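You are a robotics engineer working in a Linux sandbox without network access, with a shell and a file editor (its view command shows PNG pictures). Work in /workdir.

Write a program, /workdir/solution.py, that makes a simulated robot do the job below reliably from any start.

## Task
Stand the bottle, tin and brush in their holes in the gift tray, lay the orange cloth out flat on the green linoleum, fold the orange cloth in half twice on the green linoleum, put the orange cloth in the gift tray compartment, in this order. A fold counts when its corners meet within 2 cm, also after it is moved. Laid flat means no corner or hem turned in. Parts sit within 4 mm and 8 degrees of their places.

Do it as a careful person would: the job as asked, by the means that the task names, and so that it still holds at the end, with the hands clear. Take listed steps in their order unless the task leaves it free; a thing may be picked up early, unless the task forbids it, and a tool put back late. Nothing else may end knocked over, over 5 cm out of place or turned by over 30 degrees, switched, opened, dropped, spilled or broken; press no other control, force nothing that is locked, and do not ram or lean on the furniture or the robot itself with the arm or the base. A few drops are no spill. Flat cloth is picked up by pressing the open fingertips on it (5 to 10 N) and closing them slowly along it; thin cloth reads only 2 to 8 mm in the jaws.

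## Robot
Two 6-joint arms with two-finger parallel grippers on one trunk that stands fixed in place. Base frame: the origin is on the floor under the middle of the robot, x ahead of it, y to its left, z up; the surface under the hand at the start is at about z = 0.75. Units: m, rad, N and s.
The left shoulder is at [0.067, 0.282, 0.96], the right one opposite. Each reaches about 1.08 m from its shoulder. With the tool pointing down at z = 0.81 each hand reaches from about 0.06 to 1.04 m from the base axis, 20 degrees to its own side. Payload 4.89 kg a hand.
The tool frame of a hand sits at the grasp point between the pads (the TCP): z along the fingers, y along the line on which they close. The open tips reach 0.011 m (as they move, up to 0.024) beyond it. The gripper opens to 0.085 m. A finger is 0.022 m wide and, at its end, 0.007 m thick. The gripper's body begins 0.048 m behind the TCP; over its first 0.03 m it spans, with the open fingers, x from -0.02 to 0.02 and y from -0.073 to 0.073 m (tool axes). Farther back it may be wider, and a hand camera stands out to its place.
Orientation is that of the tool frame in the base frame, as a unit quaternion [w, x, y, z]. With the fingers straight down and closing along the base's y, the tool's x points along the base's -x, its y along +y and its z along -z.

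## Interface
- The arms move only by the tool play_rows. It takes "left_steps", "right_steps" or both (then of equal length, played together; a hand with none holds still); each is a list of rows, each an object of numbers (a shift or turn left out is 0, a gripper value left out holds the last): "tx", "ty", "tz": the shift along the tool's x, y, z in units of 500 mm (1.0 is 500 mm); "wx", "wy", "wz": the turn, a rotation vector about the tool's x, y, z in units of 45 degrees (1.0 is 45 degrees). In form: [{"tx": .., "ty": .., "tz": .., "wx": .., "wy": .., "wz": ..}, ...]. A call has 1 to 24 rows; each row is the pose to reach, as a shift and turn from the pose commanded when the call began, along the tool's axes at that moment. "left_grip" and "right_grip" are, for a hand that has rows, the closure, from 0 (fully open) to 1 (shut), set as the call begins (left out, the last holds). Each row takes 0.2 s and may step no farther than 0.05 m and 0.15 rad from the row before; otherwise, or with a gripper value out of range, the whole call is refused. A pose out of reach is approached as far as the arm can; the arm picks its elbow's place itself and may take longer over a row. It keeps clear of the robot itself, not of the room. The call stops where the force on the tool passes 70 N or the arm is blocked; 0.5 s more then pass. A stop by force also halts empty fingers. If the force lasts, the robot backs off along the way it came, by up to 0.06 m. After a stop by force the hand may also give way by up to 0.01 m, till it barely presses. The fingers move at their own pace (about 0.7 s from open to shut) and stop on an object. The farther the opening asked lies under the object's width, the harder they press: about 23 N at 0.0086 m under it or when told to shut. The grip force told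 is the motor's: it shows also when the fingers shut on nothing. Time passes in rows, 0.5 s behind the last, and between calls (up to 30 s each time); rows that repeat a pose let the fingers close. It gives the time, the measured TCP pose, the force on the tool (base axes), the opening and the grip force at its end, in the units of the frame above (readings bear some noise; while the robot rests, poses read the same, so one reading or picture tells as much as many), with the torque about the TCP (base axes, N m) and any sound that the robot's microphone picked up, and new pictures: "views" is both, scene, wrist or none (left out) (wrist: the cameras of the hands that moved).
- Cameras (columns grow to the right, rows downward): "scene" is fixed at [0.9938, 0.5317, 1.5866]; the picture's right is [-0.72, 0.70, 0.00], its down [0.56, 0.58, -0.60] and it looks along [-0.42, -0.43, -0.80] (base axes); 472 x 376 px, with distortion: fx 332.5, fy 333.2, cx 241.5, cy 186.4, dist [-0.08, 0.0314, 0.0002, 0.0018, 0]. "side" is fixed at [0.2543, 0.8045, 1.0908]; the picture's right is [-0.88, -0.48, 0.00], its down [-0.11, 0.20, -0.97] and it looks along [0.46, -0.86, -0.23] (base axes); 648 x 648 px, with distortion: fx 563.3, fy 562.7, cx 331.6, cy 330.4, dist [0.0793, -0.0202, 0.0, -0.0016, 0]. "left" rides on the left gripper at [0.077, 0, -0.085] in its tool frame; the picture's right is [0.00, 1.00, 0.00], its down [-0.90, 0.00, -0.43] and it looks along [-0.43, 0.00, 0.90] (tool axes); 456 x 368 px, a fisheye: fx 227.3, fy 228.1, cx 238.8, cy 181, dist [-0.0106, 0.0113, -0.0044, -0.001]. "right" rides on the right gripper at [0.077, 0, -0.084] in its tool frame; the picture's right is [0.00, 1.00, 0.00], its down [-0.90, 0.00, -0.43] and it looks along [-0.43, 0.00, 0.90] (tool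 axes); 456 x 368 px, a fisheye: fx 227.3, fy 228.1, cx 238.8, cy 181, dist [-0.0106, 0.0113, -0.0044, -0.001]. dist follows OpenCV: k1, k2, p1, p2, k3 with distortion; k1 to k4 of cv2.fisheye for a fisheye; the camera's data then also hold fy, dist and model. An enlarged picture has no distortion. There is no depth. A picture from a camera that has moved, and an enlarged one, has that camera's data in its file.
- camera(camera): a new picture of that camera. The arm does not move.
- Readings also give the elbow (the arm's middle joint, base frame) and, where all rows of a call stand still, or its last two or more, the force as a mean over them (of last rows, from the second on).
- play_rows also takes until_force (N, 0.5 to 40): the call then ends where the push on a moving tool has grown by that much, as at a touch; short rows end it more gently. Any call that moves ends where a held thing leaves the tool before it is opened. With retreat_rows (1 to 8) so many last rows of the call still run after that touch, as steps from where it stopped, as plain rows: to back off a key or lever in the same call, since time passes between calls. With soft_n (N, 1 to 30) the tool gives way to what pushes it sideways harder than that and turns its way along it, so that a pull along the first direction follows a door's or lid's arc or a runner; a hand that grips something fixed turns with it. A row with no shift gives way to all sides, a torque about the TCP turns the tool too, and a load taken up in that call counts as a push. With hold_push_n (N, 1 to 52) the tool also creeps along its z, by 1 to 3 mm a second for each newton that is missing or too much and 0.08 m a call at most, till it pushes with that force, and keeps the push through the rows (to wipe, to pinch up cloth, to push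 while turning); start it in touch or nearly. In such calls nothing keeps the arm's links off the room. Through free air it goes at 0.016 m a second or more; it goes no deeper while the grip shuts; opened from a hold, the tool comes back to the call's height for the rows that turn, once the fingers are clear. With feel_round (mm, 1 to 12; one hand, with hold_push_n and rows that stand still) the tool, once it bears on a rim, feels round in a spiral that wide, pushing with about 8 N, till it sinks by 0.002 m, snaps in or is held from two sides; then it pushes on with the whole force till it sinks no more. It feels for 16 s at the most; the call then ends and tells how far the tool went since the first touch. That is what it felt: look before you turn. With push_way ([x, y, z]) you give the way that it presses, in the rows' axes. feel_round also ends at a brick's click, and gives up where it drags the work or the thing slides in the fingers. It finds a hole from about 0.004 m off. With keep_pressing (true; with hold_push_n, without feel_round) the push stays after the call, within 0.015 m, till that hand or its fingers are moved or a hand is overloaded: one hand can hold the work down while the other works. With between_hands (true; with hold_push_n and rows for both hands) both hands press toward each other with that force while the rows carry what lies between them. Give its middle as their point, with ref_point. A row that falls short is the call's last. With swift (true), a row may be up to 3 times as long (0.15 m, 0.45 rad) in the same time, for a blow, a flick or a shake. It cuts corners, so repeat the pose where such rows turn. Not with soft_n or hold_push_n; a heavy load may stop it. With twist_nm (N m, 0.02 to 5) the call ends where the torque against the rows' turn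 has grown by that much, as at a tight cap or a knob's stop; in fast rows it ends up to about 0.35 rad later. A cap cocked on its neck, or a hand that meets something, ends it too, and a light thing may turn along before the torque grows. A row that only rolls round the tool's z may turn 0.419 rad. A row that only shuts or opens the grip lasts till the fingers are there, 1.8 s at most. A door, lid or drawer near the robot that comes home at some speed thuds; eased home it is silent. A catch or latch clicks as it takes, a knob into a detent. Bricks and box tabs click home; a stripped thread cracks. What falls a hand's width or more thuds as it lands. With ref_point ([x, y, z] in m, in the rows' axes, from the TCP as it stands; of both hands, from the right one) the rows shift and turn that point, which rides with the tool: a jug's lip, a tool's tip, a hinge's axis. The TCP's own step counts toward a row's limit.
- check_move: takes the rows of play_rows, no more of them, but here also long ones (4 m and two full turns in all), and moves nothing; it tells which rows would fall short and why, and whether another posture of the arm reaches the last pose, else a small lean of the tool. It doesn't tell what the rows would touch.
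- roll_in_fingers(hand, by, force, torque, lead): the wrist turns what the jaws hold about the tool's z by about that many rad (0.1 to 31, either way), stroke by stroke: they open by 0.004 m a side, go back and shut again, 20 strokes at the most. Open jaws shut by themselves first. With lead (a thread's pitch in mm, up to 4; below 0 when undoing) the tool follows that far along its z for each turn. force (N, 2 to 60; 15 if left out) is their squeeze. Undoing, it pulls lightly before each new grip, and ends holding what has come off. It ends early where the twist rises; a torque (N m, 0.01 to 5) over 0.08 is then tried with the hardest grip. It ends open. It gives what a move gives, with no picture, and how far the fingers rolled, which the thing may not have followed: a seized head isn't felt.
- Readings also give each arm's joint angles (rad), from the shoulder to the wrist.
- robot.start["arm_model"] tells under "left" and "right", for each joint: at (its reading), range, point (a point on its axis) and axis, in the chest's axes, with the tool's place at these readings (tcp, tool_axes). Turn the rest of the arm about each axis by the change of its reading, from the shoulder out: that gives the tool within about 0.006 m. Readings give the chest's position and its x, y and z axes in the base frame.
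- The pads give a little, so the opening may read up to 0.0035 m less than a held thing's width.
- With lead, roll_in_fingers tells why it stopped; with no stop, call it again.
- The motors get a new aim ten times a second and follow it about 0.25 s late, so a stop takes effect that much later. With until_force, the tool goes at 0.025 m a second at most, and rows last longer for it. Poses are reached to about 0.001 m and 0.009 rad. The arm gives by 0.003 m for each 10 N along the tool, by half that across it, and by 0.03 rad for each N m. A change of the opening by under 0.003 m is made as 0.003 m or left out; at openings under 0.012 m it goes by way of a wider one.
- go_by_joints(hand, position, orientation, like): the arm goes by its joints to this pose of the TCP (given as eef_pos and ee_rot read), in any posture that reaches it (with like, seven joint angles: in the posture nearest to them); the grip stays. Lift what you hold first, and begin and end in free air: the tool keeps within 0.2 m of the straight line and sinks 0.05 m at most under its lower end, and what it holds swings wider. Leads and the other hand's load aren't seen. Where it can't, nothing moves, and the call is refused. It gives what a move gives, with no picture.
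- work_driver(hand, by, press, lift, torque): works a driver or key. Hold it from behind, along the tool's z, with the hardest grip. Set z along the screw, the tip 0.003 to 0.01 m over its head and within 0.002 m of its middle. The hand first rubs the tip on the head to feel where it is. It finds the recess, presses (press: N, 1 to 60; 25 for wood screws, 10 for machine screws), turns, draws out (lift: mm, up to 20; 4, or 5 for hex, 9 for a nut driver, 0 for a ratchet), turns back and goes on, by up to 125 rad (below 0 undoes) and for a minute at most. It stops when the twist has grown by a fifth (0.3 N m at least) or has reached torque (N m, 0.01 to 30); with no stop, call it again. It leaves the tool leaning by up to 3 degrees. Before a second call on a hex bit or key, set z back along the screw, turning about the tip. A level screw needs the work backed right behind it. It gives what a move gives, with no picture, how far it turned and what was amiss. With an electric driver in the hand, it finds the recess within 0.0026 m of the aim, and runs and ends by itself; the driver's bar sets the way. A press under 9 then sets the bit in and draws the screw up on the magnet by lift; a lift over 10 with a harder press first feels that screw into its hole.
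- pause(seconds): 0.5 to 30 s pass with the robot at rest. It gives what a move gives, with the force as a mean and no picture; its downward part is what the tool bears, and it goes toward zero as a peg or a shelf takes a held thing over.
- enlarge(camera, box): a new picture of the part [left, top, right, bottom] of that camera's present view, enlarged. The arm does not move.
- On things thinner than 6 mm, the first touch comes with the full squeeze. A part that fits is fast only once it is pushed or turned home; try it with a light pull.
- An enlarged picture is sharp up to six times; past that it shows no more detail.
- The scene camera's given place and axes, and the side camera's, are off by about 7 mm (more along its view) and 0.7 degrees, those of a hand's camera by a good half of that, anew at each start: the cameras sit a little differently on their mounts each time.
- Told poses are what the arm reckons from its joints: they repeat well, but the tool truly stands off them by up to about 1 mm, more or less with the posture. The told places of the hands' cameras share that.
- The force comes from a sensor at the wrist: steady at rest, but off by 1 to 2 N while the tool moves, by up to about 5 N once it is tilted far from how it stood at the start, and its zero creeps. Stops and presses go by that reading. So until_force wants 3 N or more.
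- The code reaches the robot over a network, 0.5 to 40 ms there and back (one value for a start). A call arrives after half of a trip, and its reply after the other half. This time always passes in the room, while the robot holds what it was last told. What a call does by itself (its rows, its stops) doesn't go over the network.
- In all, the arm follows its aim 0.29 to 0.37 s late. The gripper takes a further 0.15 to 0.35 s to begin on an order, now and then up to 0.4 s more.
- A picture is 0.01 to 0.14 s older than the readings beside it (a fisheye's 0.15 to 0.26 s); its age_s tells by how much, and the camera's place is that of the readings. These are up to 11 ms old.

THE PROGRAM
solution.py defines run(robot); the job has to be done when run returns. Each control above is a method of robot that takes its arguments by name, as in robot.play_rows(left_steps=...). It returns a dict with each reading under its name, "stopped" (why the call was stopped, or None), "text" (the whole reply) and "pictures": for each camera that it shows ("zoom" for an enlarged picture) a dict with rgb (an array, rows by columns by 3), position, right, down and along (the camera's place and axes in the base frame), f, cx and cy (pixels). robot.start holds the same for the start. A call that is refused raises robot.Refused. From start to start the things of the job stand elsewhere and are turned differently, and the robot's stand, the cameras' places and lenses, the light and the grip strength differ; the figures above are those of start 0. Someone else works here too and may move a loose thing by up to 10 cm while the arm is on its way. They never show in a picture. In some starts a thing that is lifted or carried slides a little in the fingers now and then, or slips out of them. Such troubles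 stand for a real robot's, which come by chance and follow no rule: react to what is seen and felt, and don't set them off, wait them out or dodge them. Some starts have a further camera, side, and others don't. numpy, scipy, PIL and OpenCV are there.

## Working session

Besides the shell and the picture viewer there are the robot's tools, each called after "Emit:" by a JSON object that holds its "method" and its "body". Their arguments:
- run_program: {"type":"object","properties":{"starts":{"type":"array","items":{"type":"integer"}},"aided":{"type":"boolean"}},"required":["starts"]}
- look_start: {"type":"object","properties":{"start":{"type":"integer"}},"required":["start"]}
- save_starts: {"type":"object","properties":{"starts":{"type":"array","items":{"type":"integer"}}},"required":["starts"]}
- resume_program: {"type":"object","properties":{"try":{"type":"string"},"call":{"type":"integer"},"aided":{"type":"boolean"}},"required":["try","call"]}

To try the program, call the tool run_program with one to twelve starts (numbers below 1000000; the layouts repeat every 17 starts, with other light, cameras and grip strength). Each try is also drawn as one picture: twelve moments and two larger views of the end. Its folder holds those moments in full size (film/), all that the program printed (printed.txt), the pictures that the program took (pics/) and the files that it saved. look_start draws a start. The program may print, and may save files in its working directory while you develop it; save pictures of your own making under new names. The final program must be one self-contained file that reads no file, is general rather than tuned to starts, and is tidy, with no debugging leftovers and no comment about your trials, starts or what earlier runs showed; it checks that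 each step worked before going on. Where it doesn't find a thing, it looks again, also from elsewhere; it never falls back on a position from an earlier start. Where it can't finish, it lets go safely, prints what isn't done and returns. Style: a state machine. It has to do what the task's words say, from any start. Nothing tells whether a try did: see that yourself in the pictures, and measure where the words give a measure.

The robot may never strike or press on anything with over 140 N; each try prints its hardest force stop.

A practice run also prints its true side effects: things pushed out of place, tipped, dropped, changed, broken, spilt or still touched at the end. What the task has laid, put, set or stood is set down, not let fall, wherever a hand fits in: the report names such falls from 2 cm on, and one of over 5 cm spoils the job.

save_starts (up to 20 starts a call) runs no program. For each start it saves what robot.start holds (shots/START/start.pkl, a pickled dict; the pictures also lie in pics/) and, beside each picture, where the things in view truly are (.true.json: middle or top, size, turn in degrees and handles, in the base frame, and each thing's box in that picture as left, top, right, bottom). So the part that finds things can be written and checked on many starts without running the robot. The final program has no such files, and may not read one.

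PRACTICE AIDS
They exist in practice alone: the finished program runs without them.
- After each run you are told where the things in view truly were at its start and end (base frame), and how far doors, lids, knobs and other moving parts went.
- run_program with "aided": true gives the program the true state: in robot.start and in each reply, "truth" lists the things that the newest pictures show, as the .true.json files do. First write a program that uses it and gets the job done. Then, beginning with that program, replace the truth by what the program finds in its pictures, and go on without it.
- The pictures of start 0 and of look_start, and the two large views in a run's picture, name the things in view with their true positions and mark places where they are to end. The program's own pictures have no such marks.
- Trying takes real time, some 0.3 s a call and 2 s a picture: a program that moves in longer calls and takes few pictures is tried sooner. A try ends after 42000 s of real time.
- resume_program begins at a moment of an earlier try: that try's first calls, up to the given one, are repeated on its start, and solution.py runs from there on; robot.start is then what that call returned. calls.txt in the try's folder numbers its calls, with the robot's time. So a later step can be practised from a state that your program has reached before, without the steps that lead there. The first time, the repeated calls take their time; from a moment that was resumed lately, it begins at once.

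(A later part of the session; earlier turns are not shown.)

```bash
cd /workdir; cat dev/parts.py dev/clothvis.py dev/devutil2.py dev/hooks.py dev/r3.py dev/c1.py dev/v.py dev/lib.py
```

```text
# ---------------------------------------------------------------- the tray and its parts

# Height, depth of the hole, height of the finger tips in the grasp, and the grasps: (turn against the thing, width).
PARTS = {
    "bottle": dict(height=0.089, depth=0.022, tips=0.030, grasps=[(0, 0.035)]),
    "tin": dict(height=0.03, depth=0.014, tips=0.017, grasps=[(0, 0.05)]),
    "brush": dict(height=0.04, depth=0.018, tips=0.024, grasps=[(0, 0.028), (np.pi / 2, 0.06)]),
}
CLOTH_PLACE = (-0.033, 0.038)


class Tray:
    """Stands the parts in the gift tray and slides it about."""

    def __init__(self, bench):
        self.bench, self.arms, self.eyes, self.things = bench, bench.arms, bench.eyes, bench.things
        self.filled = []
        self.shifted = np.zeros(2)

    def seat(self, name):
        tray = self.things["tray"]
        return Pose(tray.world(HOLES[name][0]), tray.yaw, TRAY_TOP - PARTS[name]["depth"])

    def sight(self, pic):
        """Takes the tray's pose anew from a picture, if it is still about where it was."""
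        pose, score = fit_edges("tray", pic, self.things["tray"], (0.008, 0.004, 0.002))
        if score > 0.5:
            self.things["tray"] = pose
            self.things.update({name: self.seat(name) for name in self.filled})
        return score > 0.5

    def find(self):
        if "tray" not in self.things or not self.sight(self.eyes.wide("right")):
            self.bench.seek("tray")
            self.things.update({name: self.seat(name) for name in self.filled})

    @staticmethod
    def _hold(name, pose, yaw, pitch, width):
        """The tool's pose in a grasp of the part."""
        rot = tool(yaw, pitch)
        pad = at(pose.xy, pose.base + PARTS[name]["tips"] + 0.007 + 0.009 * abs(pitch))
        return pad - rot[:, 2] * (tip_reach(width) - 0.007), rot

    def _best_yaw(self, name, pose, grasp, pitch, spare, things):
        turn, width = grasp
        yaws = np.arange(-1.8, 1.81, 0.3)
        if name == "brush":
            yaws = [y for y in wrap(pose.yaw + turn + np.array([0, np.pi])) if abs(y) < 2.2]

        def worth(yaw):
            pos, rot = self._hold(name, pose, yaw, pitch, width)
            reach = self.arms.spare_reach("right", pos + UP * 0.05, rot)
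            return min(self.bench.room("right", pos, rot, width + spare, things), 2 * reach) - 0.001 * abs(yaw)

        return max((worth(yaw), yaw) for yaw in yaws)

    def _plan(self, name):
        """The roomiest way to take a part and set it in: grasp, pitch and the tool's yaw at the part."""
        plans = []
        for pitch in (0, 0.15, -0.15, 0.3, 0.45):
            for rank, grasp in enumerate(PARTS[name]["grasps"]):
                take = self._best_yaw(name, self.things[name], grasp, pitch, 0.024, self.bench.others(name))
                give = self._best_yaw(name, self.seat(name), grasp, pitch, 0.012, self.bench.others(name, "tray"))
                plans.append((min(take[0], give[0]) - 0.02 * abs(pitch) - 0.004 * rank, grasp, pitch, take[1]))
            if max(plans)[0] > 0.011:
                break
        return max(plans)[1:]

    def _measure(self, name, yaw=0.0):
        """Looks straight down on a part for its exact pose."""
        for _ in range(4):
            guess, top = self.things[name], PARTS[name]["height"]
            self.bench.travel(FULL_OPENING, right=self.bench.overhead("right", guess.xy, TABLE + top + 0.19, yaw))
            pic = self.eyes.close("right", guess.xy, 0.055, guess.base + top)
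            if self.bench.spot(name, [pic], guess.xy, 0.025, guess.base):
                self.things[name], score = fit_edges(name, pic, self.things[name], (0.003, 0.0015))
                if score > 0.5:
                    return
            elif not self.bench.spot(name, [self.eyes.wide("right")], guess.xy, 0.15):
                self.bench.seek(name)
        raise Trouble(f"the {name} does not show clearly")

    def take(self, name):
        """Grasps a part; gives the grasp and the tool's pitch."""
        arms, part = self.arms, PARTS[name]
        if name not in self.things:
            self.bench.seek(name)
        self._measure(name, np.clip(self._plan(name)[2], -1.5, 1.5))
        grasp, pitch, yaw = self._plan(name)
        pose, width = self.things[name], grasp[1]
        pos, rot = self._hold(name, pose, yaw, pitch, width)
        self.bench.travel(min(width + 0.024, FULL_OPENING), right=(pos + UP * (part["height"] - part["tips"] + 0.015), rot))
        still, score = locate(name, [dict(self.eyes.wide("right"))], pose.xy, 0.012, pose.base, 0.001)
        if score < 0.3 or norm(still.xy - pose.xy) > 0.005:
            raise Trouble(f"the {name} has been moved")
        self.bench.move(dict(right=(pos, rot)), step=0.02, until_force=6)
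        arms.grip(["right"], width - 0.012)
        if abs(arms.opening("right") - width) > 0.005:
            raise Trouble(f"the {name} is not in the fingers")
        return grasp, pitch

    def set_in(self, name, grasp, pitch):
        """Carries the part to its hole and lowers it in."""
        arms, depth, width = self.arms, PARTS[name]["depth"], grasp[1]
        load = skin(name, self.things[name])
        load = np.c_[(load[:, :3] - arms.pos("right")) @ arms.rot("right"), load[:, 3]]
        for _ in range(3):
            yaw = self._best_yaw(name, self.seat(name), grasp, pitch, 0.012, self.bench.others(name, "tray"))[1]
            pos, rot = self._hold(name, self.seat(name), yaw, pitch, width)
            carried = np.c_[arms.pos("right") + load[:, :3] @ arms.rot("right").T, load[:, 3]]
            stops = self.bench.route("right", pos + UP * (depth + 0.02), rot, load=carried, ignore=[name])
            self.bench.move(*stops, step=0.04)
            before = self.things["tray"]
            if not self.sight(self.eyes.wide("right")):
                if not self.bench.spot("tray", [self.eyes.wide("right")], before.xy, 0.14):
                    break
                self.things.update({other: self.seat(other) for other in self.filled})
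            elif norm(self.things["tray"].xy - before.xy) < 0.01:
                self.sight(self.eyes.close("right", self.seat(name).xy, 0.09, TRAY_TOP))
                yaw += (self.things["tray"].yaw - before.yaw) * (name == "brush")
                return self._sink(name, *self._hold(name, self.seat(name), yaw, pitch, width), width)
        raise Trouble("the tray does not show clearly")

    def _sink(self, name, pos, rot, width):
        arms, depth = self.arms, PARTS[name]["depth"]
        push = dict(push_way=[float(v) for v in rot.T @ -UP])
        self.bench.move(dict(right=(pos + UP * (depth + 0.012), rot)), step=0.02)
        arms.go(dict(right=(pos - UP * 0.01, rot)), step=0.004, until_force=4)
        if arms.pos("right")[2] > pos[2] + 0.004:
            arms.grip(["right"], None, 3, hold_push_n=9, feel_round=5, **push)
        if arms.pos("right")[2] > pos[2] + depth * 0.6 + 0.002:
            raise Trouble(f"the {name} does not go into its hole")
        arms.grip(["right"], width + 0.012)
        self.things[name] = self.seat(name)
        self.bench.move(dict(right=(arms.pos("right") + UP * (PARTS[name]["height"] - PARTS[name]["tips"] + 0.02), None)), step=0.03)

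    def check(self, name):
        """Looks whether the part stands in its hole."""
        self._measure(name, np.clip(yaw_of(self.arms.rot("right")), -1.5, 1.5))
        self.find()
        pose, seat = self.things[name], self.seat(name)
        if norm(pose.xy - seat.xy) > 0.0035 or name == "brush" and abs(wrap(pose.yaw - seat.yaw, np.pi)) > 0.12:
            raise Trouble(f"the {name} does not stand in its hole")
        self.filled.append(name)

    def _free_shift(self, wanted):
        """The shortest free slide after which the tray stands as wanted; failing that, the one that comes nearest."""
        tray, things = self.things["tray"], self.bench.others("tray", *self.filled)
        rim_balls = skin("tray", tray)[::2]
        need = min(0.015, clearance(rim_balls, things) - 0.002)
        best = (wanted(tray), np.zeros(2))
        for angle in np.radians(range(0, 360, 10)):
            for length in np.arange(0.01, 0.24, 0.01):
                shift = way(angle) * length
                balls = rim_balls + (*shift, 0, 0)
                if clearance(balls, things) < need or balls[:, 0].min() < self.bench.lino[0] - LINO:
                    break
                cost = wanted(Pose(tray.xy + shift, tray.yaw)) + 0.05 * length
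                best = min(best, (cost, shift), key=lambda option: option[0])
        return best[1]

    def shift_for_reach(self):
        def short(tray):
            return max(0, 0.012 - min(self.arms.spare_reach("right", at(tray.world(middle), 0.85), tool())
                                      for middle, _ in HOLES.values()))
        return self._free_shift(short) if short(self.things["tray"]) > 0.008 else np.zeros(2)

    def shift_for_cloth(self):
        place, points = self.bench.on_lino(*CLOTH_PLACE), rim(TRAY_HALF, spacing=0.01)[0] * 1.02
        points = np.vstack([points, lattice([(-h, h) for h in TRAY_HALF], 1)])

        def crowding(tray):
            reach = self.arms.spare_reach("right", at(tray.world(COMPARTMENT[0]), 0.82), tool())
            return max(0, 0.05 - outside(tray.world(points), (CLOTH / 2, CLOTH / 2), place).min()) + max(0, -reach)
        return self._free_shift(crowding) if crowding(self.things["tray"]) > 0.012 else np.zeros(2)

    def slide(self, shift):
        """Takes the tray by a wall of its compartment and slides it over the table."""
        arms, tray = self.arms, self.things["tray"]
        points, normals = rim(np.add(COMPARTMENT[1], 0.003), COMPARTMENT[0], 0.02)
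        options = []
        for point, normal in zip(points, normals):
            if normal[1] >= 0 and abs(across(normal) @ (point - COMPARTMENT[0])) < 0.07:
                for pitch in (0, 0.25, -0.25):
                    yaw = wrap(heading(normal @ tray.axes) - np.pi / 2, np.pi)
                    rot, xy = tool(yaw, pitch), tray.world(point)
                    pos = at(xy, TABLE + 0.014) - rot[:, 2] * tip_reach(0)
                    room = min(self.bench.room("right", pos + UP * 0.04, rot, 0.04, {}),
                               self.bench.room("right", pos, rot, 0.04, self.bench.others("tray")),
                               self.bench.room("right", pos + at(shift, 0), rot, 0.03, self.bench.others("tray", *self.filled)))
                    lever = abs(across(unit(shift)) @ (xy - tray.xy))
                    options.append((room - 0.1 * lever - 0.01 * abs(pitch), len(options), point, yaw, pitch))
        point, yaw, pitch = max(options)[2:]
        rot = tool(yaw, pitch)
        self.bench.travel(0.04, right=(at(tray.world(point), TRAY_TOP + 0.05) - rot[:, 2] * tip_reach(0), rot))
        if not self.sight(self.eyes.wide("right")):
            raise Trouble("the tray has been moved")
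        tray = self.things["tray"]
        pos = at(tray.world(point), TABLE + 0.014) - rot[:, 2] * tip_reach(0)
        self.bench.move(dict(right=(pos + UP * 0.025, rot)))
        self.bench.move(dict(right=(pos, rot)), step=0.01, until_force=8)
        arms.grip(["right"], 0)
        if not 0.002 < arms.opening("right") < 0.011:
            raise Trouble("the tray's wall is not in the fingers")
        start = arms.pos("right")
        arms.go(dict(right=(start + at(shift, 0), None)), step=0.014)
        went = (arms.pos("right") - start)[:2]
        arms.grip(["right"], 0.03)
        self.things["tray"] = Pose(tray.xy + went, tray.yaw)
        self.things.update({name: self.seat(name) for name in self.filled})
        self.bench.move(dict(right=(arms.pos("right") + UP * 0.07, None)))
        self.find()
        self.shifted += self.things["tray"].xy - tray.xy


# ---------------------------------------------------------------- seeing the cloth

CLOTH = 0.28


def fit_line(points):
    middle = points.mean(0)
    direction = np.linalg.svd(points - middle, full_matrices=False)[2][0]
    return middle, direction * np.sign(direction @ (points[-1] - points[0]))


def cloth_mask(plan, pic, lino):
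    """The largest orange patch of a plan."""
    red, yellow, bright = np.moveaxis(plan.redraw(tints(pic["rgb"])) - pic["lino"], -1, 0)
    warmth, on_lino = red + yellow, outside(plan.xy, (LINO, LINO), lino) < -0.004
    green = ndimage.maximum_filter(warmth < 0.25, int(0.008 / plan.cell) + 1) & on_lino
    warm = (warmth > np.where(green, 0.62, 0.88)) & (yellow > 0.15) & plan.seen
    labels, count = ndimage.label(ndimage.binary_opening(warm))
    orange = ndimage.sum((red > 0.62) & (yellow > 0.45) & (bright > -0.35), labels, np.arange(count + 1))
    orange[0] = 0
    disc = cv2.getStructuringElement(cv2.MORPH_ELLIPSE, (2 * int(0.006 / plan.cell) + 1,) * 2)
    mask = cv2.morphologyEx((labels == np.argmax(orange)).astype(np.uint8), cv2.MORPH_CLOSE, disc)
    return ndimage.binary_fill_holes(mask) & (orange.max() * plan.cell ** 2 > 0.002)


class Corner:
    """A place where the cloth's outline turns sharply; its hems are the two ways along the outline."""

    def __init__(self, sheet, index):
        self.index, runs = index, [sheet.straight_run(index, sense) for sense in (1, -1)]
        (a, u), (b, v) = [fit_line(sheet.stretch(index, sense * 3, sense * min(run, 34))) for sense, run in zip((1, -1), runs)]
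        tip = a + u * np.linalg.lstsq(np.c_[u, -v], b - a, rcond=None)[0][0]
        self.blunt = float(np.linalg.norm(sheet.line - tip, axis=1).min())
        self.xy = tip if self.blunt < 0.004 else sheet.line[index]
        self.hems, self.inward, self.run = (u, v), unit(u + v), min(runs) / 1000
        self.angle = float(np.arccos(np.clip(u @ v, -1, 1)))
        patch = self.xy + lattice([(0.003, 0.03)] * 2, 0.002) @ np.array([u, v])
        self.shading = float(np.std(sheet.plan.sample(sheet.bright, patch)))
        self.flaw = (abs(self.angle - np.pi / 2) / 0.25 + max(0, self.blunt - 0.002) / 0.0015
                     + self.shading / 0.08 + max(0, 0.05 - self.run) / 0.02)


class Sheet:
    """The cloth as a picture shows it: its outline in steps of a millimetre, with the cloth on its left."""

    def __init__(self, pic, centre, half, lino, z=TABLE + 0.002):
        self.plan = plan = Plan(pic, centre, half, z)
        self.mask = cloth_mask(plan, pic, lino)
        self.area = float(self.mask.sum()) * plan.cell ** 2
        if not self.area:
            raise NotSeen("the cloth is not in the picture")
        self.bright = plan.redraw(tints(pic["rgb"], 1.5)[..., 2])
        border = max(cv2.findContours(self.mask.astype(np.uint8), cv2.RETR_EXTERNAL, cv2.CHAIN_APPROX_NONE)[0], key=len)
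        line = ndimage.gaussian_filter1d(plan.place(border[:, 0]), 1.0, axis=0, mode="wrap")
        if np.sum(line[:, 0] * np.roll(line[:, 1], -1) - line[:, 1] * np.roll(line[:, 0], -1)) < 0:
            line = line[::-1]
        line = np.vstack([line, line[:1]])
        run = np.r_[0, np.cumsum(np.linalg.norm(np.diff(line, axis=0), axis=1))]
< truncated lines 276-291 >
...n range(12, min(300, len(self.line) // 2), 4):
            part = self.stretch(index, 3 * sense, count * sense)
            if np.abs((part - part[0]) @ across(unit(part[-1] - part[0]))).max() > 0.002 + count * 2.7e-5:
                break
            best = count
        return best

    def square(self):
        """The four corners, against the clock from the near right one, if the cloth lies out flat; else None."""
        box = cv2.boxPoints(cv2.minAreaRect(self.line.astype(np.float32) * 1000)) / 1000
        if len(self.corners) < 4 or self.hidden.any():
            return None
        corners = [min(self.corners, key=lambda c: norm(c.xy - point)) for point in box]
        corners.sort(key=lambda c: heading(c.xy - self.middle))
        xy = np.array([c.xy for c in corners])
        sides = np.roll(xy, -1, 0) - xy
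        lengths = np.linalg.norm(sides, axis=1)
        bulge = np.abs(np.min([(self.line - p) @ across(unit(side)) for p, side in zip(xy, sides)], 0)).max()
        self.report = (lengths, bulge, norm(xy[0] - xy[2]) - norm(xy[1] - xy[3]), [c.flaw for c in corners], self.area / CLOTH ** 2)
        flat = (lengths.min() > CLOTH - 0.012 and bulge < 0.007 and max(c.flaw for c in corners) < 2.2
                and abs(norm(xy[0] - xy[2]) - norm(xy[1] - xy[3])) < 0.02)
        return corners if flat else None

    def hem_pairs(self):
        """Pairs of clean corners, left one first, that are the two ends of one hem; the cleanest pair first."""
        pairs = []
        for left in self.corners:
            for right in self.corners:
                span = left.xy - right.xy
                facing = min(max(u @ unit(span) for u in right.hems), max(-u @ unit(span) for u in left.hems))
                if CLOTH - 0.05 < norm(span) < CLOTH + 0.015 and unit(span)[1] > 0.6 and facing > 0.9:
                    pairs.append((max(left.flaw, right.flaw) + (CLOTH - norm(span)) / 0.02, len(pairs), left, right))
        return [pair[2:] for pair in sorted(pairs) if pair[0] < 4.5]

import pickle
np.set_printoptions(precision=3,suppress=True,linewidth=200)
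_L=np.array([[0.5717, 0.3119], [0.5701, 0.2628], [0.5339, 0.1709], [0.5731, 0.3537], [0.5213, 0.2053], [0.659, 0.3645], [0.5023, 0.2487], [0.5265, 0.3383], [0.5378, 0.1563], [0.5463, 0.1248], [0.523, 0.2002], [0.5354, 0.166], [0.5997, 0.2222], [0.5335, 0.1715], [0.5541, 0.083], [0.5757, 0.2309], [0.5512, 0.1]])
def layout(s): return int(np.argmin(np.linalg.norm(_L-np.array(s['left_eef_pos'][:2]),axis=1)))
def thing(r,name):
    for x in r.get('truth',[]):
        if x['name']==name: return x
_n=[0]
def keep(tag,**d):
    _n[0]+=1; pickle.dump(d,open('d%03d_%s.pkl'%(_n[0],tag),'wb'))
_log=open('log.txt','w')
def log(*a): print(*a,file=_log,flush=True)
_ARM={'left': {'at': [-0.05114, 0.03787, 0.0, 1.64009, 1.67761, 1.57027, -0.05271], 'range': [[-2.96706, 2.96706], [-1.65806, 1.95477], [0.0, 0.0], [0.03491, 2.86234], [-1.15192, 4.76475], [-2.96706, 2.96706], [-3.05433, 3.05433]], 'point': [[0.06, 0.42, 0.0], [0.0671, 0.2822, 0.0], [0.0671, 0.2822, 0.0], [0.0765, 0.4138, 0.4247], [0.4657, 0.4338, 0.3827], [0.4722, 0.3069, 0.3827], [0.572, 0.312, 0.2827]], 'axis': [[0.0, 0.0, -1.0], [-0.0512, 0.9987, 0.0], [0.0, 0.0, 0.0], [-0.0512, 0.9987, 0.0], [0.0512, -0.9987, 0.0], [0.9987, 0.0512, -0.0005], [0.0004, 0.0005, 1.0]], 'slides': [False, False, False, False, False, False, False], 'tcp': [0.572, 0.3119, 0.1406], 'tool_axes': [[-1.0, 0.0015, 0.0004], [0.0015, 1.0, -0.0005], [-0.0004, -0.0005, -1.0]]}, 'right': {'at': [-0.00297, 0.24365, 0.0, 1.44251, 1.68686, 1.57027, -0.00349], 'range': [[-2.96706, 2.96706], [-1.65806, 1.95477], [0.0, 0.0], [0.03491, 2.86234], [-1.15192, 4.76475], [-2.96706, 2.96706], [-3.05433, 3.05433]], 'point': [[0.06, -0.42, 0.0], [0.0604, -0.282, 0.0], [0.0604, -0.282, 0.0], [0.1626, -0.4133, 0.4124], [0.5519, -0.4144, 0.3673], [0.5523, -0.2874, 0.3673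], [0.6524, -0.2877, 0.2674]], 'axis': [[0.0, 0.0, 1.0], [0.0029, 1.0, 0.0], [0.0, 0.0, 0.0], [0.0029, 1.0, 0.0], [-0.0029, -1.0, 0.0], [-1.0, 0.0029, -0.0007], [0.0007, 0.0005, -1.0]], 'slides': [False, False, False, False, False, False, False], 'tcp': [0.6525, -0.2876, 0.1254], 'tool_axes': [[-1.0, -0.0005, -0.0007], [-0.0005, 1.0, 0.0005], [0.0007, 0.0005, -1.0]]}}

class Spy:
    """dev only: logs calls, keeps pictures, knows the truth for comparison"""
    def __init__(s,robot,B):
        s.TR={t['name']:t for t in robot.start.get('truth',[])}; s.B=B; A=s.A=B.arms; s.out=[]; s.tag='x'
        oc=A.call
        def call(name,**a):
            r=oc(name,**a)
            for t in r.get('truth') or []: s.TR[t['name']]=t
            if name=='play_rows':
                hs=[h for h in HANDS if h+'_steps' in a]
                log('  %.1f'%r['time'],len(a[hs[0]+'_steps']),{k:(round(v,2) if isinstance(v,float) else v) for k,v in a.items() if 'steps' not in k},*['%s %s F%s w%.1f'%(h[0],A.tips(h).round(4),A.force(h).round(1),A.opening(h)*1000) for h in hs],r.get('stopped') or '')
            return r
        A.call=call
        for f in('wide','close'):
            def w(*a,_f=getattr(B.eyes,f),_n=f):
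                p=_f(*a); keep(s.tag+'_'+_n+a[0][0],pic=p,truth=list(s.TR.values()),args=a,lino=B.lino,state={h:(A.pos(h),A.rot(h),A.opening(h)) for h in HANDS}); return p
            setattr(B.eyes,f,w)
    def cloth(s):
        t=s.TR['orange cloth']; return np.array(t['own_corners']),t['lies_open']
    def gap(s,h,tag):
        r=s.A.call('enlarge',camera=h,box=[179,170,299,270]); keep(tag+'_gap'+h[0],pic=r['pictures']['zoom'])
    def side(s,tag):
        try: r=s.A.call('camera',camera='side'); keep(tag+'_side',pic=r['pictures']['side'],truth=r.get('truth'))
        except Exception as e: pass
    def trace(s,obj,*names):
        for n in names:
            def w(*a,_f=getattr(obj,n),_n=n,**k):
                log('>',_n,'#%d'%_n_()); s.tag=_n if _n not in('view','pinch') else s.tag
                return _f(*a,**k)
            setattr(obj,n,w)
def _n_(): return _n[0]
def resumed(robot):
    if 'arm_model' not in robot.start: robot.start['arm_model']=_ARM
    robot.start.setdefault('chest position',[0,0,0.96])
    robot.start['pictures']={h:robot.camera(camera=h)['pictures'][h] for h in HANDS}

def run(robot):
    import traceback
    resumed(robot); B=Bench(robot); C=Cloth(B); A=B.arms; S=Spy(robot,B); out=S.out
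    B.lino=np.array([0.74,0.12])
    for h in HANDS: B.eyes.tint[h]=lino_tint(B.eyes.wide(h),B.lino,0.19)
    C.hang=lambda:(S.side('hang'),B.eyes.wide('scene'))
    op=C.pinch
    def pinch(g,*a,**kw):
        try: op(g,*a,**kw)
        finally:
            print('pinch',[round(A.opening(h)*1000,1) for h in g])
            for h in g: S.gap(h,S.tag)
    C.pinch=pinch
    def look(tag,xy=C.place,half=0.18,order=None):
        S.tag=tag; sh=C.view('left',xy,half); oc,lo=S.cloth()
        if order is None: order=np.argsort([heading(p[:2]-oc[:,:2].mean(0)) for p in oc])
        oc=oc[order]
        print(tag,lo,' '.join('(%d,%d,%d)'%tuple(np.round((p-(0.7,0.15,0.75))*1000)) for p in oc)); return oc,order,sh
    def box(sh):
        b=cv2.boxPoints(cv2.minAreaRect(sh.line.astype(np.float32)*1000))/1000
        return b[np.argsort([heading(p-b.mean(0)) for p in b])]
    try:
        oc,_,sh=look('a'); c=oc[:,:2].mean(0); D=[unit(c-p[:2]) for p in oc]
        C.smooth(dict(right=(oc[0,:2]-D[0]*0.008,D[0]),left=(oc[3,:2]-D[3]*0.008,D[3])))
        C.smooth(dict(right=(oc[1,:2]-D[1]*0.012,D[1]),left=(oc[2,:2]-D[2]*0.005,D[2])))
        oc,_,sh=look('b'); u=unit(oc[2,:2]-oc[1,:2]); d=across(u)
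        C.bite=0.024; C.drop=0.018
        C.nip(dict(left=(oc[2,:2]-u*0.012-d*0.002,d),right=(oc[1,:2]+u*0.012-d*0.002,d)),C.bite,-np.pi/2); C.drape(norm(oc[2]-oc[1])-0.024)
        oc,order,sh=look('c'); P=oc[:,:2]; L,R=(P[2]+P[3])/2,(P[0]+P[1])/2; u=unit(L-R); d=across(u)
        C.pinch(dict(left=(L-u*0.02,d),right=(R+u*0.02,d)),0.046,-np.pi/2)
        span=norm(A.tips('left')-A.tips('right')); C.drop=0.014
        C.lay_over({h:C.place+(-0.07,sg*span/2) for h,sg in(('left',1),('right',-1))},-AHEAD,0.12)
        oc,_,sh=look('f1',C.place+(-0.02,0),0.17,order); b=box(sh); print(b)
        u=unit(oc[2:,:2].mean(0)-oc[:2,:2].mean(0)); mid=oc[:,:2].mean(0)+across(u)*0.062
        C.pinch(dict(left=(mid,u)),0.05)
        C.lay_over(dict(left=C.place+(-0.04,0.11)),u,0.12)
        oc,_,sh=look('f2',C.place+(-0.04,0.05),0.12,order); b=box(sh); print(b)
        u=unit(b[2]-b[1]); C.nip(dict(right=((b[2]+b[3])/2,-u)),0.028)
        C.lay_over(dict(right=C.place+(0.0,0.0)),u,0.115)
        oc,_,sh=look('f3',C.place+(0,-0.05),0.12,order)
    except Exception as e:
        print(traceback.format_exc())

def run(robot):
    import traceback
    B=Bench(robot); T=Tray(B); C=Cloth(B); A=B.arms; S=Spy(robot,B); out=S.out; k=layout(robot.start)
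    C.nip=(0.022,0.026,0.030)[k%3]; C.lean=(0.75,0.4)[(k//3)%2]; C.drop=(0.013,0.009)[(k//3)%2]
    out.append('nip%d lean%.2f|'%(C.nip*1000,C.lean))
    S.trace(C,'look','trail','spread','drape','lay_again','let_go','fold_first','fold_second','pinch','view')
    op=C.pinch
    def pinch(g,*a,**kw):
        log('grasps',g,a)
        try: op(g,*a,**kw)
        finally:
            out.append('['+','.join('%.1f'%(A.opening(h)*1000) for h in g)+']')
            for h in g: S.gap(h,S.tag)
    C.pinch=pinch
    ov=C.view
    def view(*a,**kw):
        sh=ov(*a,**kw); oc,lo=S.cloth(); log('truth',oc.tolist(),lo,'area %.3f'%(sh.area/CLOTH**2))
        for c in sorted(sh.corners,key=lambda c:c.flaw)[:5]: log('   corner',c.xy,'flaw %.1f a%d b%.1f s%.2f r%d'%(c.flaw,np.degrees(c.angle),c.blunt*1000,c.shading,c.run*1000),'err %.1f'%(1000*np.linalg.norm(oc[:,:2]-c.xy,axis=1).min()))
        if C.holding: log('length',C.far_end(sh)[1])
        return sh
    C.view=view
    def box(sh):
        b=cv2.boxPoints(cv2.minAreaRect(sh.line.astype(np.float32)*1000))/1000
        return b[np.argsort([heading(p-b.mean(0)) for p in b])]
    try:
        B.find_lino(); B.survey(); T.find()
        s=T.shift_for_cloth(); log('shift',s)
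        if norm(s)>0: T.slide(s)
        sq=None
        for rnd in range(6):
            try:
                sh=C.look(); sq=sh.square(); log('report',getattr(sh,'report',None)); lo=S.cloth()[1]; out.append('open%.2f'%lo)
                if sq or rnd>=4 and lo>0.9: break
                pairs=sh.hem_pairs()
                if pairs: out.append('again'); C.lay_again(*pairs[0])
                else: out.append('out'); C.open_out(sh)
            except Trouble as e:
                log('TROUBLE',e); out.append('!'+str(e)[:40]); C.let_go()
        else: raise Trouble('never flat')
        out.append('FLAT' if sq else 'roughly')
        if not sq: sq=[min(sh.corners,key=lambda c:norm(c.xy-p)) for p in box(sh)]
        oc=S.cloth()[0]; idx=[int(np.argmin(np.linalg.norm(oc[:,:2]-c.xy,axis=1))) for c in sq]
        mm=lambda v:'(%s)'%','.join('%d'%round(x*1000) for x in v)
        C.fold_first(sq)
        sh=C.view('left',C.place+(-0.06,0),0.17); oc=S.cloth()[0][idx]; out.append('F1'+mm(oc[1]-oc[0])+mm(oc[2]-oc[3]))
        b=box(sh); aside=(0.068,0.045,0.025,0.045)[k%4]; depth=(0.026,0.034)[(k//4)%2]; out.append('aside%d d%d'%(aside*1000,depth*1000))
        C.fold_second(b[0],b[3],aside,depth)
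        sh=C.view('left',C.place+(-0.07,0.07),0.12); oc=S.cloth()[0][idx]; out.append('F2'+''.join(mm(oc[i]-oc[3]) for i in(2,1,0)))
        b=box(sh); ctr=b.mean(0); ex=unit(b[2]-b[3]); ey=unit(b[0]-b[3]); mode=('corner','edge35','mid')[(k+k//3)%3]; out.append(mode)
        if mode=='corner': g=(b[3],unit(ex+ey)); depth=0.045; L=0.198-depth
        else: g=(b[3]+ey*(0.035 if mode=='edge35' else 0.07),ex); depth=0.032; L=0.14-depth
        S.tag='stow'; C.pinch(dict(right=g),depth)
        tray=B.things['tray']; goal=tray.world(COMPARTMENT[0]); turn=wrap(tray.yaw-heading(ex),np.pi/2)
        R2=spin(UP*turn); inward=(R2@at(g[1],0))[:2]; spot=goal+(R2@at(g[0]+g[1]*depth-ctr,0))[:2]+inward*0.008
        rot=leaned(R2@A.rot('right'),inward,0.5); t0=A.tips('right'); H=TRAY_TOP+max(L,0.13)+0.01
        C.carry(dict(right=(at(t0[:2]+g[1]*L*0.7,TABLE+L),A.rot('right'))),dict(right=(at(t0[:2]+g[1]*L*0.7,H),A.rot('right'))),dict(right=(at(spot+inward*(L+0.005),H),rot)),step=0.03,rest=2)
        S.side('carried')
        C.carry(*[dict(right=(at(spot+inward*((L+0.005)*(1-t)-0.012*np.sin(np.pi*t)),TABLE+0.005+L*(1-t)+0.016*t),rot)) for t in np.linspace(0,1,8)],step=0.025)
        C.depth=0.008; C.release(['right'],-inward)
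        sh=C.view('right',goal,0.13,TABLE+0.008); oc=S.cloth()[0][idx]; out.append('END'+''.join(mm(oc[i]-oc[3]) for i in(2,1,0)))
    except Exception as e:
        log(traceback.format_exc()); out.append(repr(e)[:100])
    print(' '.join(out))
"""v.py RUN tags size cols [starts] [n0-n1]: montage of kept pictures, plan views with true corners"""
from lib import *
def draw(d):
    pic=d['pic']; t=[x for x in d.get('truth') or [] if x['name']=='orange cloth']
    a=d.get('args')
    if a and len(a)>=3:
        P=Plan(pic,a[1],a[2],a[3] if len(a)>3 else TABLE,0.0007 if np.max(a[2])<0.15 else 0.001); im=P.rgb.copy(); px=P.pixel
    else:
        im=pic['rgb'].copy(); px=lambda p:project(pic,p)
        if t and not a:
            u=px(np.array(t[0]['centre'])); r=int(0.17*pic['f']/norm(pic['position']-t[0]['centre'])); o=np.maximum(u.astype(int)-r,0)
            sub=im[o[1]:o[1]+2*r,o[0]:o[0]+2*r]
            if sub.size: im=sub.copy(); px=lambda p:project(pic,p)-o
    if t:
        for i,k in enumerate(t[0]['own_corners']):
            u=tuple(px(np.array(k)).round().astype(int)); cv2.circle(im,u,2,(0,0,255),-1); cv2.putText(im,str(i),u,0,.45,(255,255,255))
    return im
if __name__=='__main__':
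    st=[int(x) for x in sys.argv[5].split(',')] if len(sys.argv)>5 and sys.argv[5]!='all' else None
    lo,hi=map(int,sys.argv[6].split('-')) if len(sys.argv)>6 else (0,999)
    F=[(s,n,t,d) for s,n,t,d in every(sys.argv[1],sys.argv[2]) if (not st or s in st) and lo<=n<=hi]
    print(len(F)); show([draw(f[3]) for f in F],int(sys.argv[4]),int(sys.argv[3]),['%d:%d %s'%(f[0],f[1],f[2].split('_')[0][:6]+f[2][-1]) for f in F])
import sys,glob,pickle,re,os
for _f in ('core','calib','things','bench','parts','clothvis'): exec(open('/workdir/dev/%s.py'%_f).read())
from mont import montage
np.set_printoptions(precision=3,suppress=True,linewidth=220)
def get(run,start,n):
    return pickle.load(open(glob.glob('/workdir/runs/%s_start%s/d%03d_*.pkl'%(run,start,n))[0],'rb'))
def every(run,tags='.*'):
    for d in sorted(glob.glob(f'/workdir/runs/{run}_start*'),key=lambda d:int(d.split('start')[-1])):
        for f in sorted(glob.glob(d+'/d*.pkl')):
            b=os.path.basename(f)
            if re.fullmatch(tags,b[5:-4]): yield int(d.split('start')[-1]),int(b[1:4]),b[5:-4],pickle.load(open(f,'rb'))
def show(ims,cols,size,labels=None): cv2.imwrite('/workdir/dev/m.png',montage([np.ascontiguousarray(i[...,::-1]) if i.ndim==3 else i for i in ims],cols,size,labels))
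```

```bash
cd /workdir; sed -n 55,80p dev/clothvis.py; cat runs/012_start41/printed.txt; cat runs/012_start41/calls.txt | cut -c1-110 | tail -62; ls runs/012_start41
```

```text
        border = max(cv2.findContours(self.mask.astype(np.uint8), cv2.RETR_EXTERNAL, cv2.CHAIN_APPROX_NONE)[0], key=len)
        line = ndimage.gaussian_filter1d(plan.place(border[:, 0]), 1.0, axis=0, mode="wrap")
        if np.sum(line[:, 0] * np.roll(line[:, 1], -1) - line[:, 1] * np.roll(line[:, 0], -1)) < 0:
            line = line[::-1]
        line = np.vstack([line, line[:1]])
        run = np.r_[0, np.cumsum(np.linalg.norm(np.diff(line, axis=0), axis=1))]
        self.line = np.stack([np.interp(np.arange(0, run[-1], 0.001), run, line[:, k]) for k in (0, 1)], -1)
        self.middle = plan.xy[self.mask].mean(0)
        self.hidden = plan.sample(ndimage.minimum_filter(plan.seen, 9, mode="constant"), self.line) < 0.5
        ahead, behind = np.roll(self.line, -12, 0) - self.line, self.line - np.roll(self.line, 12, 0)
        turn = np.arctan2(behind[:, 0] * ahead[:, 1] - behind[:, 1] * ahead[:, 0], np.sum(ahead * behind, 1))
        sharp = (turn > 0.6) & (turn == ndimage.maximum_filter1d(turn, 21, mode="wrap")) & ~self.hidden
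        self.corners = [Corner(self, int(i)) for i in np.flatnonzero(sharp)]

    def stretch(self, index, first, last):
        """A piece of the outline, counted from index."""
        return self.line[(index + np.arange(first, last, np.sign(last - first))) % len(self.line)]

    def straight_run(self, index, sense):
        """For how many millimetres from index on the outline stays near a straight chord."""
        best = 8
        for count in range(12, min(300, len(self.line) // 2), 4):
            part = self.stretch(index, 3 * sense, count * sense)
            if np.abs((part - part[0]) @ across(unit(part[-1] - part[0]))).max() > 0.002 + count * 2.7e-5:
                break
            best = count
a 0.97 (-119,-129,15) (138,-106,12) (134,154,11) (-119,143,14)
b 0.97 (-129,-127,9) (140,-110,10) (135,157,9) (-131,149,12)
pinch [2.0, 2.0]
c 0.99 (-133,-125,1) (139,-144,1) (146,131,1) (-127,141,1)
pinch [2.5, 2.5]
f1 0.51 (59,-124,4) (58,-130,7) (54,147,3) (60,149,2)
[[0.623 0.017]
 [0.763 0.017]
 [0.763 0.298]
 [0.623 0.298]]
pinch [9.2]
f2 0.24 (-40,-80,4) (25,-9,3) (3,1,10) (4,85,1)
[[0.608 0.092]
 [0.716 0.081]
 [0.735 0.278]
 [0.628 0.289]]
pinch [2.0]
f3 0.22 (-8,-146,4) (41,-179,1) (10,-129,1) (-13,15,8)
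103 146.8 s play_rows
104 148.1 s play_rows
105 149.2 s play_rows
106 151.2 s play_rows
107 153.0 s play_rows
108 154.8 s play_rows
109 154.9 s enlarge
110 154.9 s enlarge
111 157.8 s play_rows
112 161.6 s play_rows
113 162.9 s play_rows
114 164.6 s play_rows
115 166.6 s play_rows
116 166.9 s enlarge
117 169.1 s play_rows
118 170.4 s play_rows
119 171.5 s play_rows
120 173.0 s play_rows
121 174.5 s play_rows
122 176.2 s play_rows
123 177.2 s play_rows
124 177.2 s enlarge
125 177.2 s enlarge
126 180.7 s play_rows
127 180.7 s camera
128 180.8 s camera
129 183.5 s play_rows
130 184.8 s play_rows
131 186.6 s play_rows
132 188.5 s play_rows
133 188.8 s enlarge
134 190.4 s play_rows
135 191.7 s play_rows
136 192.8 s play_rows
137 195.1 s play_rows
138 197.5 s play_rows
139 199.1 s play_rows
140 200.0 s play_rows
141 200.0 s enlarge
142 203.5 s play_rows
143 203.5 s camera
144 203.6 s camera
145 206.3 s play_rows
146 207.8 s play_rows
147 209.5 s play_rows
148 211.6 s play_rows
149 211.9 s enlarge
150 214.3 s play_rows
151 215.7 s play_rows
152 216.8 s play_rows
153 218.7 s play_rows
154 219.8 s play_rows
155 220.7 s play_rows
156 220.7 s enlarge
157 225.1 s play_rows
158 225.1 s camera
159 225.1 s camera
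160 226.8 s play_rows
161 228.2 s play_rows
162 229.1 s play_rows
163 232.4 s play_rows
164 232.7 s enlarge
calls.txt
d001_x_widel.pkl
d002_x_wider.pkl
d003_a_closel.pkl
d004_b_closel.pkl
d005_b_gapl.pkl
d006_b_gapr.pkl
d007_c_closel.pkl
d008_c_gapl.pkl
d009_c_gapr.pkl
d010_hang_side.pkl
d011_c_wides.pkl
d012_f1_closel.pkl
d013_f1_gapl.pkl
d014_hang_side.pkl
d015_f1_wides.pkl
d016_f2_closel.pkl
d017_f2_gapr.pkl
d018_hang_side.pkl
d019_f2_wides.pkl
d020_f3_closel.pkl
film
film.png
log.txt
pics
printed.txt
solution.py
```

```bash
cd /workdir; export PYTHONPATH=$PYTHONPATH:/workdir/dev:/workdir; cat runs/012_start41/log.txt | tail -45 | cut -c1-200; python3 dev/v.py 012 '.*' 300 6
```

```text
  148.1 3 {} l [0.83  0.295 0.755] F[0.5 0.3 0.4] w32.8 r [0.835 0.052 0.756] F[-0.2  0.   0.9] w32.8 
  149.2 2 {'hold_push_n': 7} l [0.83  0.295 0.751] F[0.3 0.3 3. ] w33.3 r [0.835 0.052 0.752] F[ 0.1 -0.7  1.7] w32.8 
  151.2 2 {'left_grip': 0.81, 'right_grip': 0.81, 'hold_push_n': 7} l [0.822 0.295 0.751] F[ 1.4 -0.1  4.4] w16.0 r [0.827 0.052 0.751] F[ 0.  -0.6  4. ] w16.8 
  153.0 2 {'left_grip': 1.0, 'right_grip': 1.0, 'hold_push_n': 7} l [0.814 0.295 0.751] F[ 2.7 -0.7  6.6] w6.4 r [0.819 0.052 0.751] F[ 1.5 -0.7  5.4] w4.8 
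  154.8 1 {} l [0.813 0.294 0.756] F[-0.2 -1.   2.6] w2.0 r [0.818 0.052 0.756] F[-0.2  0.5 -0.2] w2.0 
  157.8 11 {} l [0.882 0.28  1.03 ] F[ 1.3  2.2 -0.2] w2.0 r [0.881 0.037 1.032] F[-0.1 -0.5 -2.5] w2.0 
  161.6 14 {} l [0.592 0.281 0.768] F[2.3 2.7 0.3] w2.0 r [0.592 0.037 0.767] F[ 0.2 -0.8 -1.8] w2.0 
  162.9 1 {'left_grip': 0.81, 'right_grip': 0.81} l [0.592 0.281 0.768] F[2.3 2.8 0.5] w16.0 r [0.592 0.037 0.768] F[ 0.2 -0.7 -1.7] w16.0 
  164.6 5 {} l [0.554 0.281 0.852] F[1.1 2.5 0.5] w16.0 r [0.554 0.038 0.851] F[-0.6 -0.9 -2. ] w16.0 
  166.6 6 {'left_grip': 0.0, 'right_grip': 0.0, 'swift': True} l [0.708 0.158 1.018] F[-0.6  0.8  0.2] w85.1 r [ 0.54  -0.18   1.039] F[-0.1 -0.3 -0.6] w85.1 
  169.1 6 {'left_grip': 0.46, 'right_grip': 0.46, 'swift': True} l [0.71  0.266 0.811] F[ 0.3  0.1 -0.2] w46.5 r [0.702 0.035 0.81 ] F[ 0.1 -0.6  0.3] w46.5 
  170.4 3 {} l [0.709 0.265 0.754] F[-0.3  0.4  0. ] w46.5 r [0.704 0.035 0.755] F[ 0.  -0.7  0.5] w46.5 
  171.5 2 {'hold_push_n': 7} l [0.709 0.265 0.751] F[-0.8  0.7  4.3] w46.5 r [0.704 0.035 0.752] F[-0.1 -0.5  3.9] w46.5 
  173.0 1 {'left_grip': 0.64, 'right_grip': 0.64, 'hold_push_n': 7} l [0.709 0.265 0.751] F[0.  1.3 6.9] w31.1 r [0.704 0.035 0.751] F[-1.1 -1.6  8.1] w31.1 
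  174.5 1 {'left_grip': 0.82, 'right_grip': 0.82, 'hold_push_n': 7} l [0.709 0.265 0.751] F[-0.2 -1.6  6.9] w15.1 r [0.704 0.036 0.751] F[-0.2 -0.4  7.8] w12.9 
  176.2 1 {'left_grip': 1.0, 'right_grip': 1.0, 'hold_push_n': 7} l [0.709 0.265 0.751] F[-0.8 -1.   6.3] w2.5 r [0.705 0.036 0.751] F[-0.1 -0.3  7.4] w2.5 
  177.2 1 {} l [0.709 0.265 0.755] F[ 0.6 -0.3 -0.2] w2.5 r [0.704 0.035 0.755] F[-0.2 -0.5 -0.7] w2.5 
  180.7 14 {} l [0.799 0.274 0.895] F[1.7 2.4 0.1] w2.5 r [0.8   0.042 0.895] F[-0.8 -0.7 -1.6] w2.5 
  183.5 10 {} l [0.637 0.273 0.764] F[2.1 3.6 0.6] w2.5 r [0.637 0.044 0.763] F[ 0.1 -1.  -1.5] w2.5 
  184.8 1 {'left_grip': 0.81, 'right_grip': 0.81} l [0.637 0.272 0.764] F[1.9 3.5 0.6] w16.5 r [0.637 0.044 0.763] F[ 0.1 -0.7 -1.5] w16.5 
  186.6 5 {} l [0.599 0.273 0.848] F[0.8 2.5 0.4] w16.5 r [0.6   0.044 0.847] F[ 0.  -1.2 -2.4] w16.5 
  188.5 6 {'left_grip': 0.0, 'right_grip': 0.0, 'swift': True} l [0.687 0.157 1.003] F[0.1 0.1 0.1] w85.1 r [ 0.54  -0.18   1.038] F[-0.2 -0.2 -0.7] w85.1 
  190.4 3 {'left_grip': 0.41, 'right_grip': 0.41, 'swift': True} l [0.695 0.16  0.81 ] F[-0.5  0.5 -0.2] w50.1 r [ 0.54 -0.18  1.03] F[ 0.4 -0.3 -0.3] w50.4 
  191.7 3 {} l [0.696 0.16  0.755] F[-0.5 -0.2 -0.6] w50.1 
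  192.8 2 {'hold_push_n': 7} l [0.696 0.16  0.752] F[-1.3  0.6  5.6] w50.4 
  195.1 1 {'left_grip': 0.61, 'hold_push_n': 7} l [0.697 0.16  0.751] F[0.6 0.1 7.6] w33.3 
  197.5 1 {'left_grip': 0.8, 'hold_push_n': 7} l [0.697 0.16  0.751] F[0.8 0.3 7.8] w17.1 
  199.1 1 {'left_grip': 1.0, 'hold_push_n': 7} l [0.697 0.16  0.751] F[-0.7 -1.3  6.4] w9.5 
  200.0 1 {} l [0.696 0.161 0.756] F[-0.3  0.5 -0.5] w9.2 
  203.5 14 {} l [0.668 0.106 0.895] F[-0.9  0.7  1.1] w9.2 
  206.3 10 {} l [0.666 0.267 0.763] F[-1.  -0.4  0.9] w9.2 
  207.8 1 {'left_grip': 0.81} l [0.666 0.267 0.763] F[-1.  -0.3  0.9] w16.5 
  209.5 5 {} l [0.666 0.304 0.847] F[-1.2  0.1  0.8] w16.5 
  211.6 3 {'left_grip': 0.0, 'right_grip': 0.0, 'swift': True} l [0.668 0.208 0.925] F[ 0.8  0.1 -0.4] w85.1 r [ 0.54  -0.18   1.039] F[ 0.1 -0.4  0.2] w85.1 
  214.3 7 {'left_grip': 0.57, 'right_grip': 0.57, 'swift': True} l [0.539 0.54  1.027] F[0.1 0.9 0.2] w36.7 r [0.682 0.274 0.812] F[-0.1 -0.8  0.1] w36.7 
  215.7 3 {} r [0.681 0.274 0.756] F[ 0.1  0.  -0.2] w36.7 
  216.8 2 {'hold_push_n': 7} r [0.682 0.274 0.752] F[-1.1  0.1  4.2] w36.7 
  218.7 2 {'right_grip': 0.78, 'hold_push_n': 7} r [0.681 0.265 0.752] F[-1.4 -2.   8. ] w27.2 
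  219.8 2 {'right_grip': 1.0, 'hold_push_n': 7} r [0.68  0.257 0.752] F[0.3 1.5 4.7] w2.0 
  220.7 1 {} r [0.68  0.256 0.756] F[ 0.  -0.5 -0.3] w2.0 
  225.1 18 {} r [0.692 0.003 0.891] F[1.2 0.9 0. ] w2.0 
  226.8 10 {} r [0.696 0.051 0.85 ] F[ 2.  -0.1  0.9] w2.0 
  228.2 1 {'right_grip': 0.81} r [0.696 0.051 0.85 ] F[ 1.8 -0.2  0.7] w16.0 
  229.1 5 {} r [0.695 0.053 0.85 ] F[2.4 0.2 0.4] w16.0 
  232.4 6 {'left_grip': 0.0, 'right_grip': 0.0, 'swift': True} l [0.708 0.108 0.925] F[ 0.6  0.2 -0.4] w85.1 r [ 0.541 -0.18   1.039] F[ 0.2  0.7 -0.6] w84.8 
20
```

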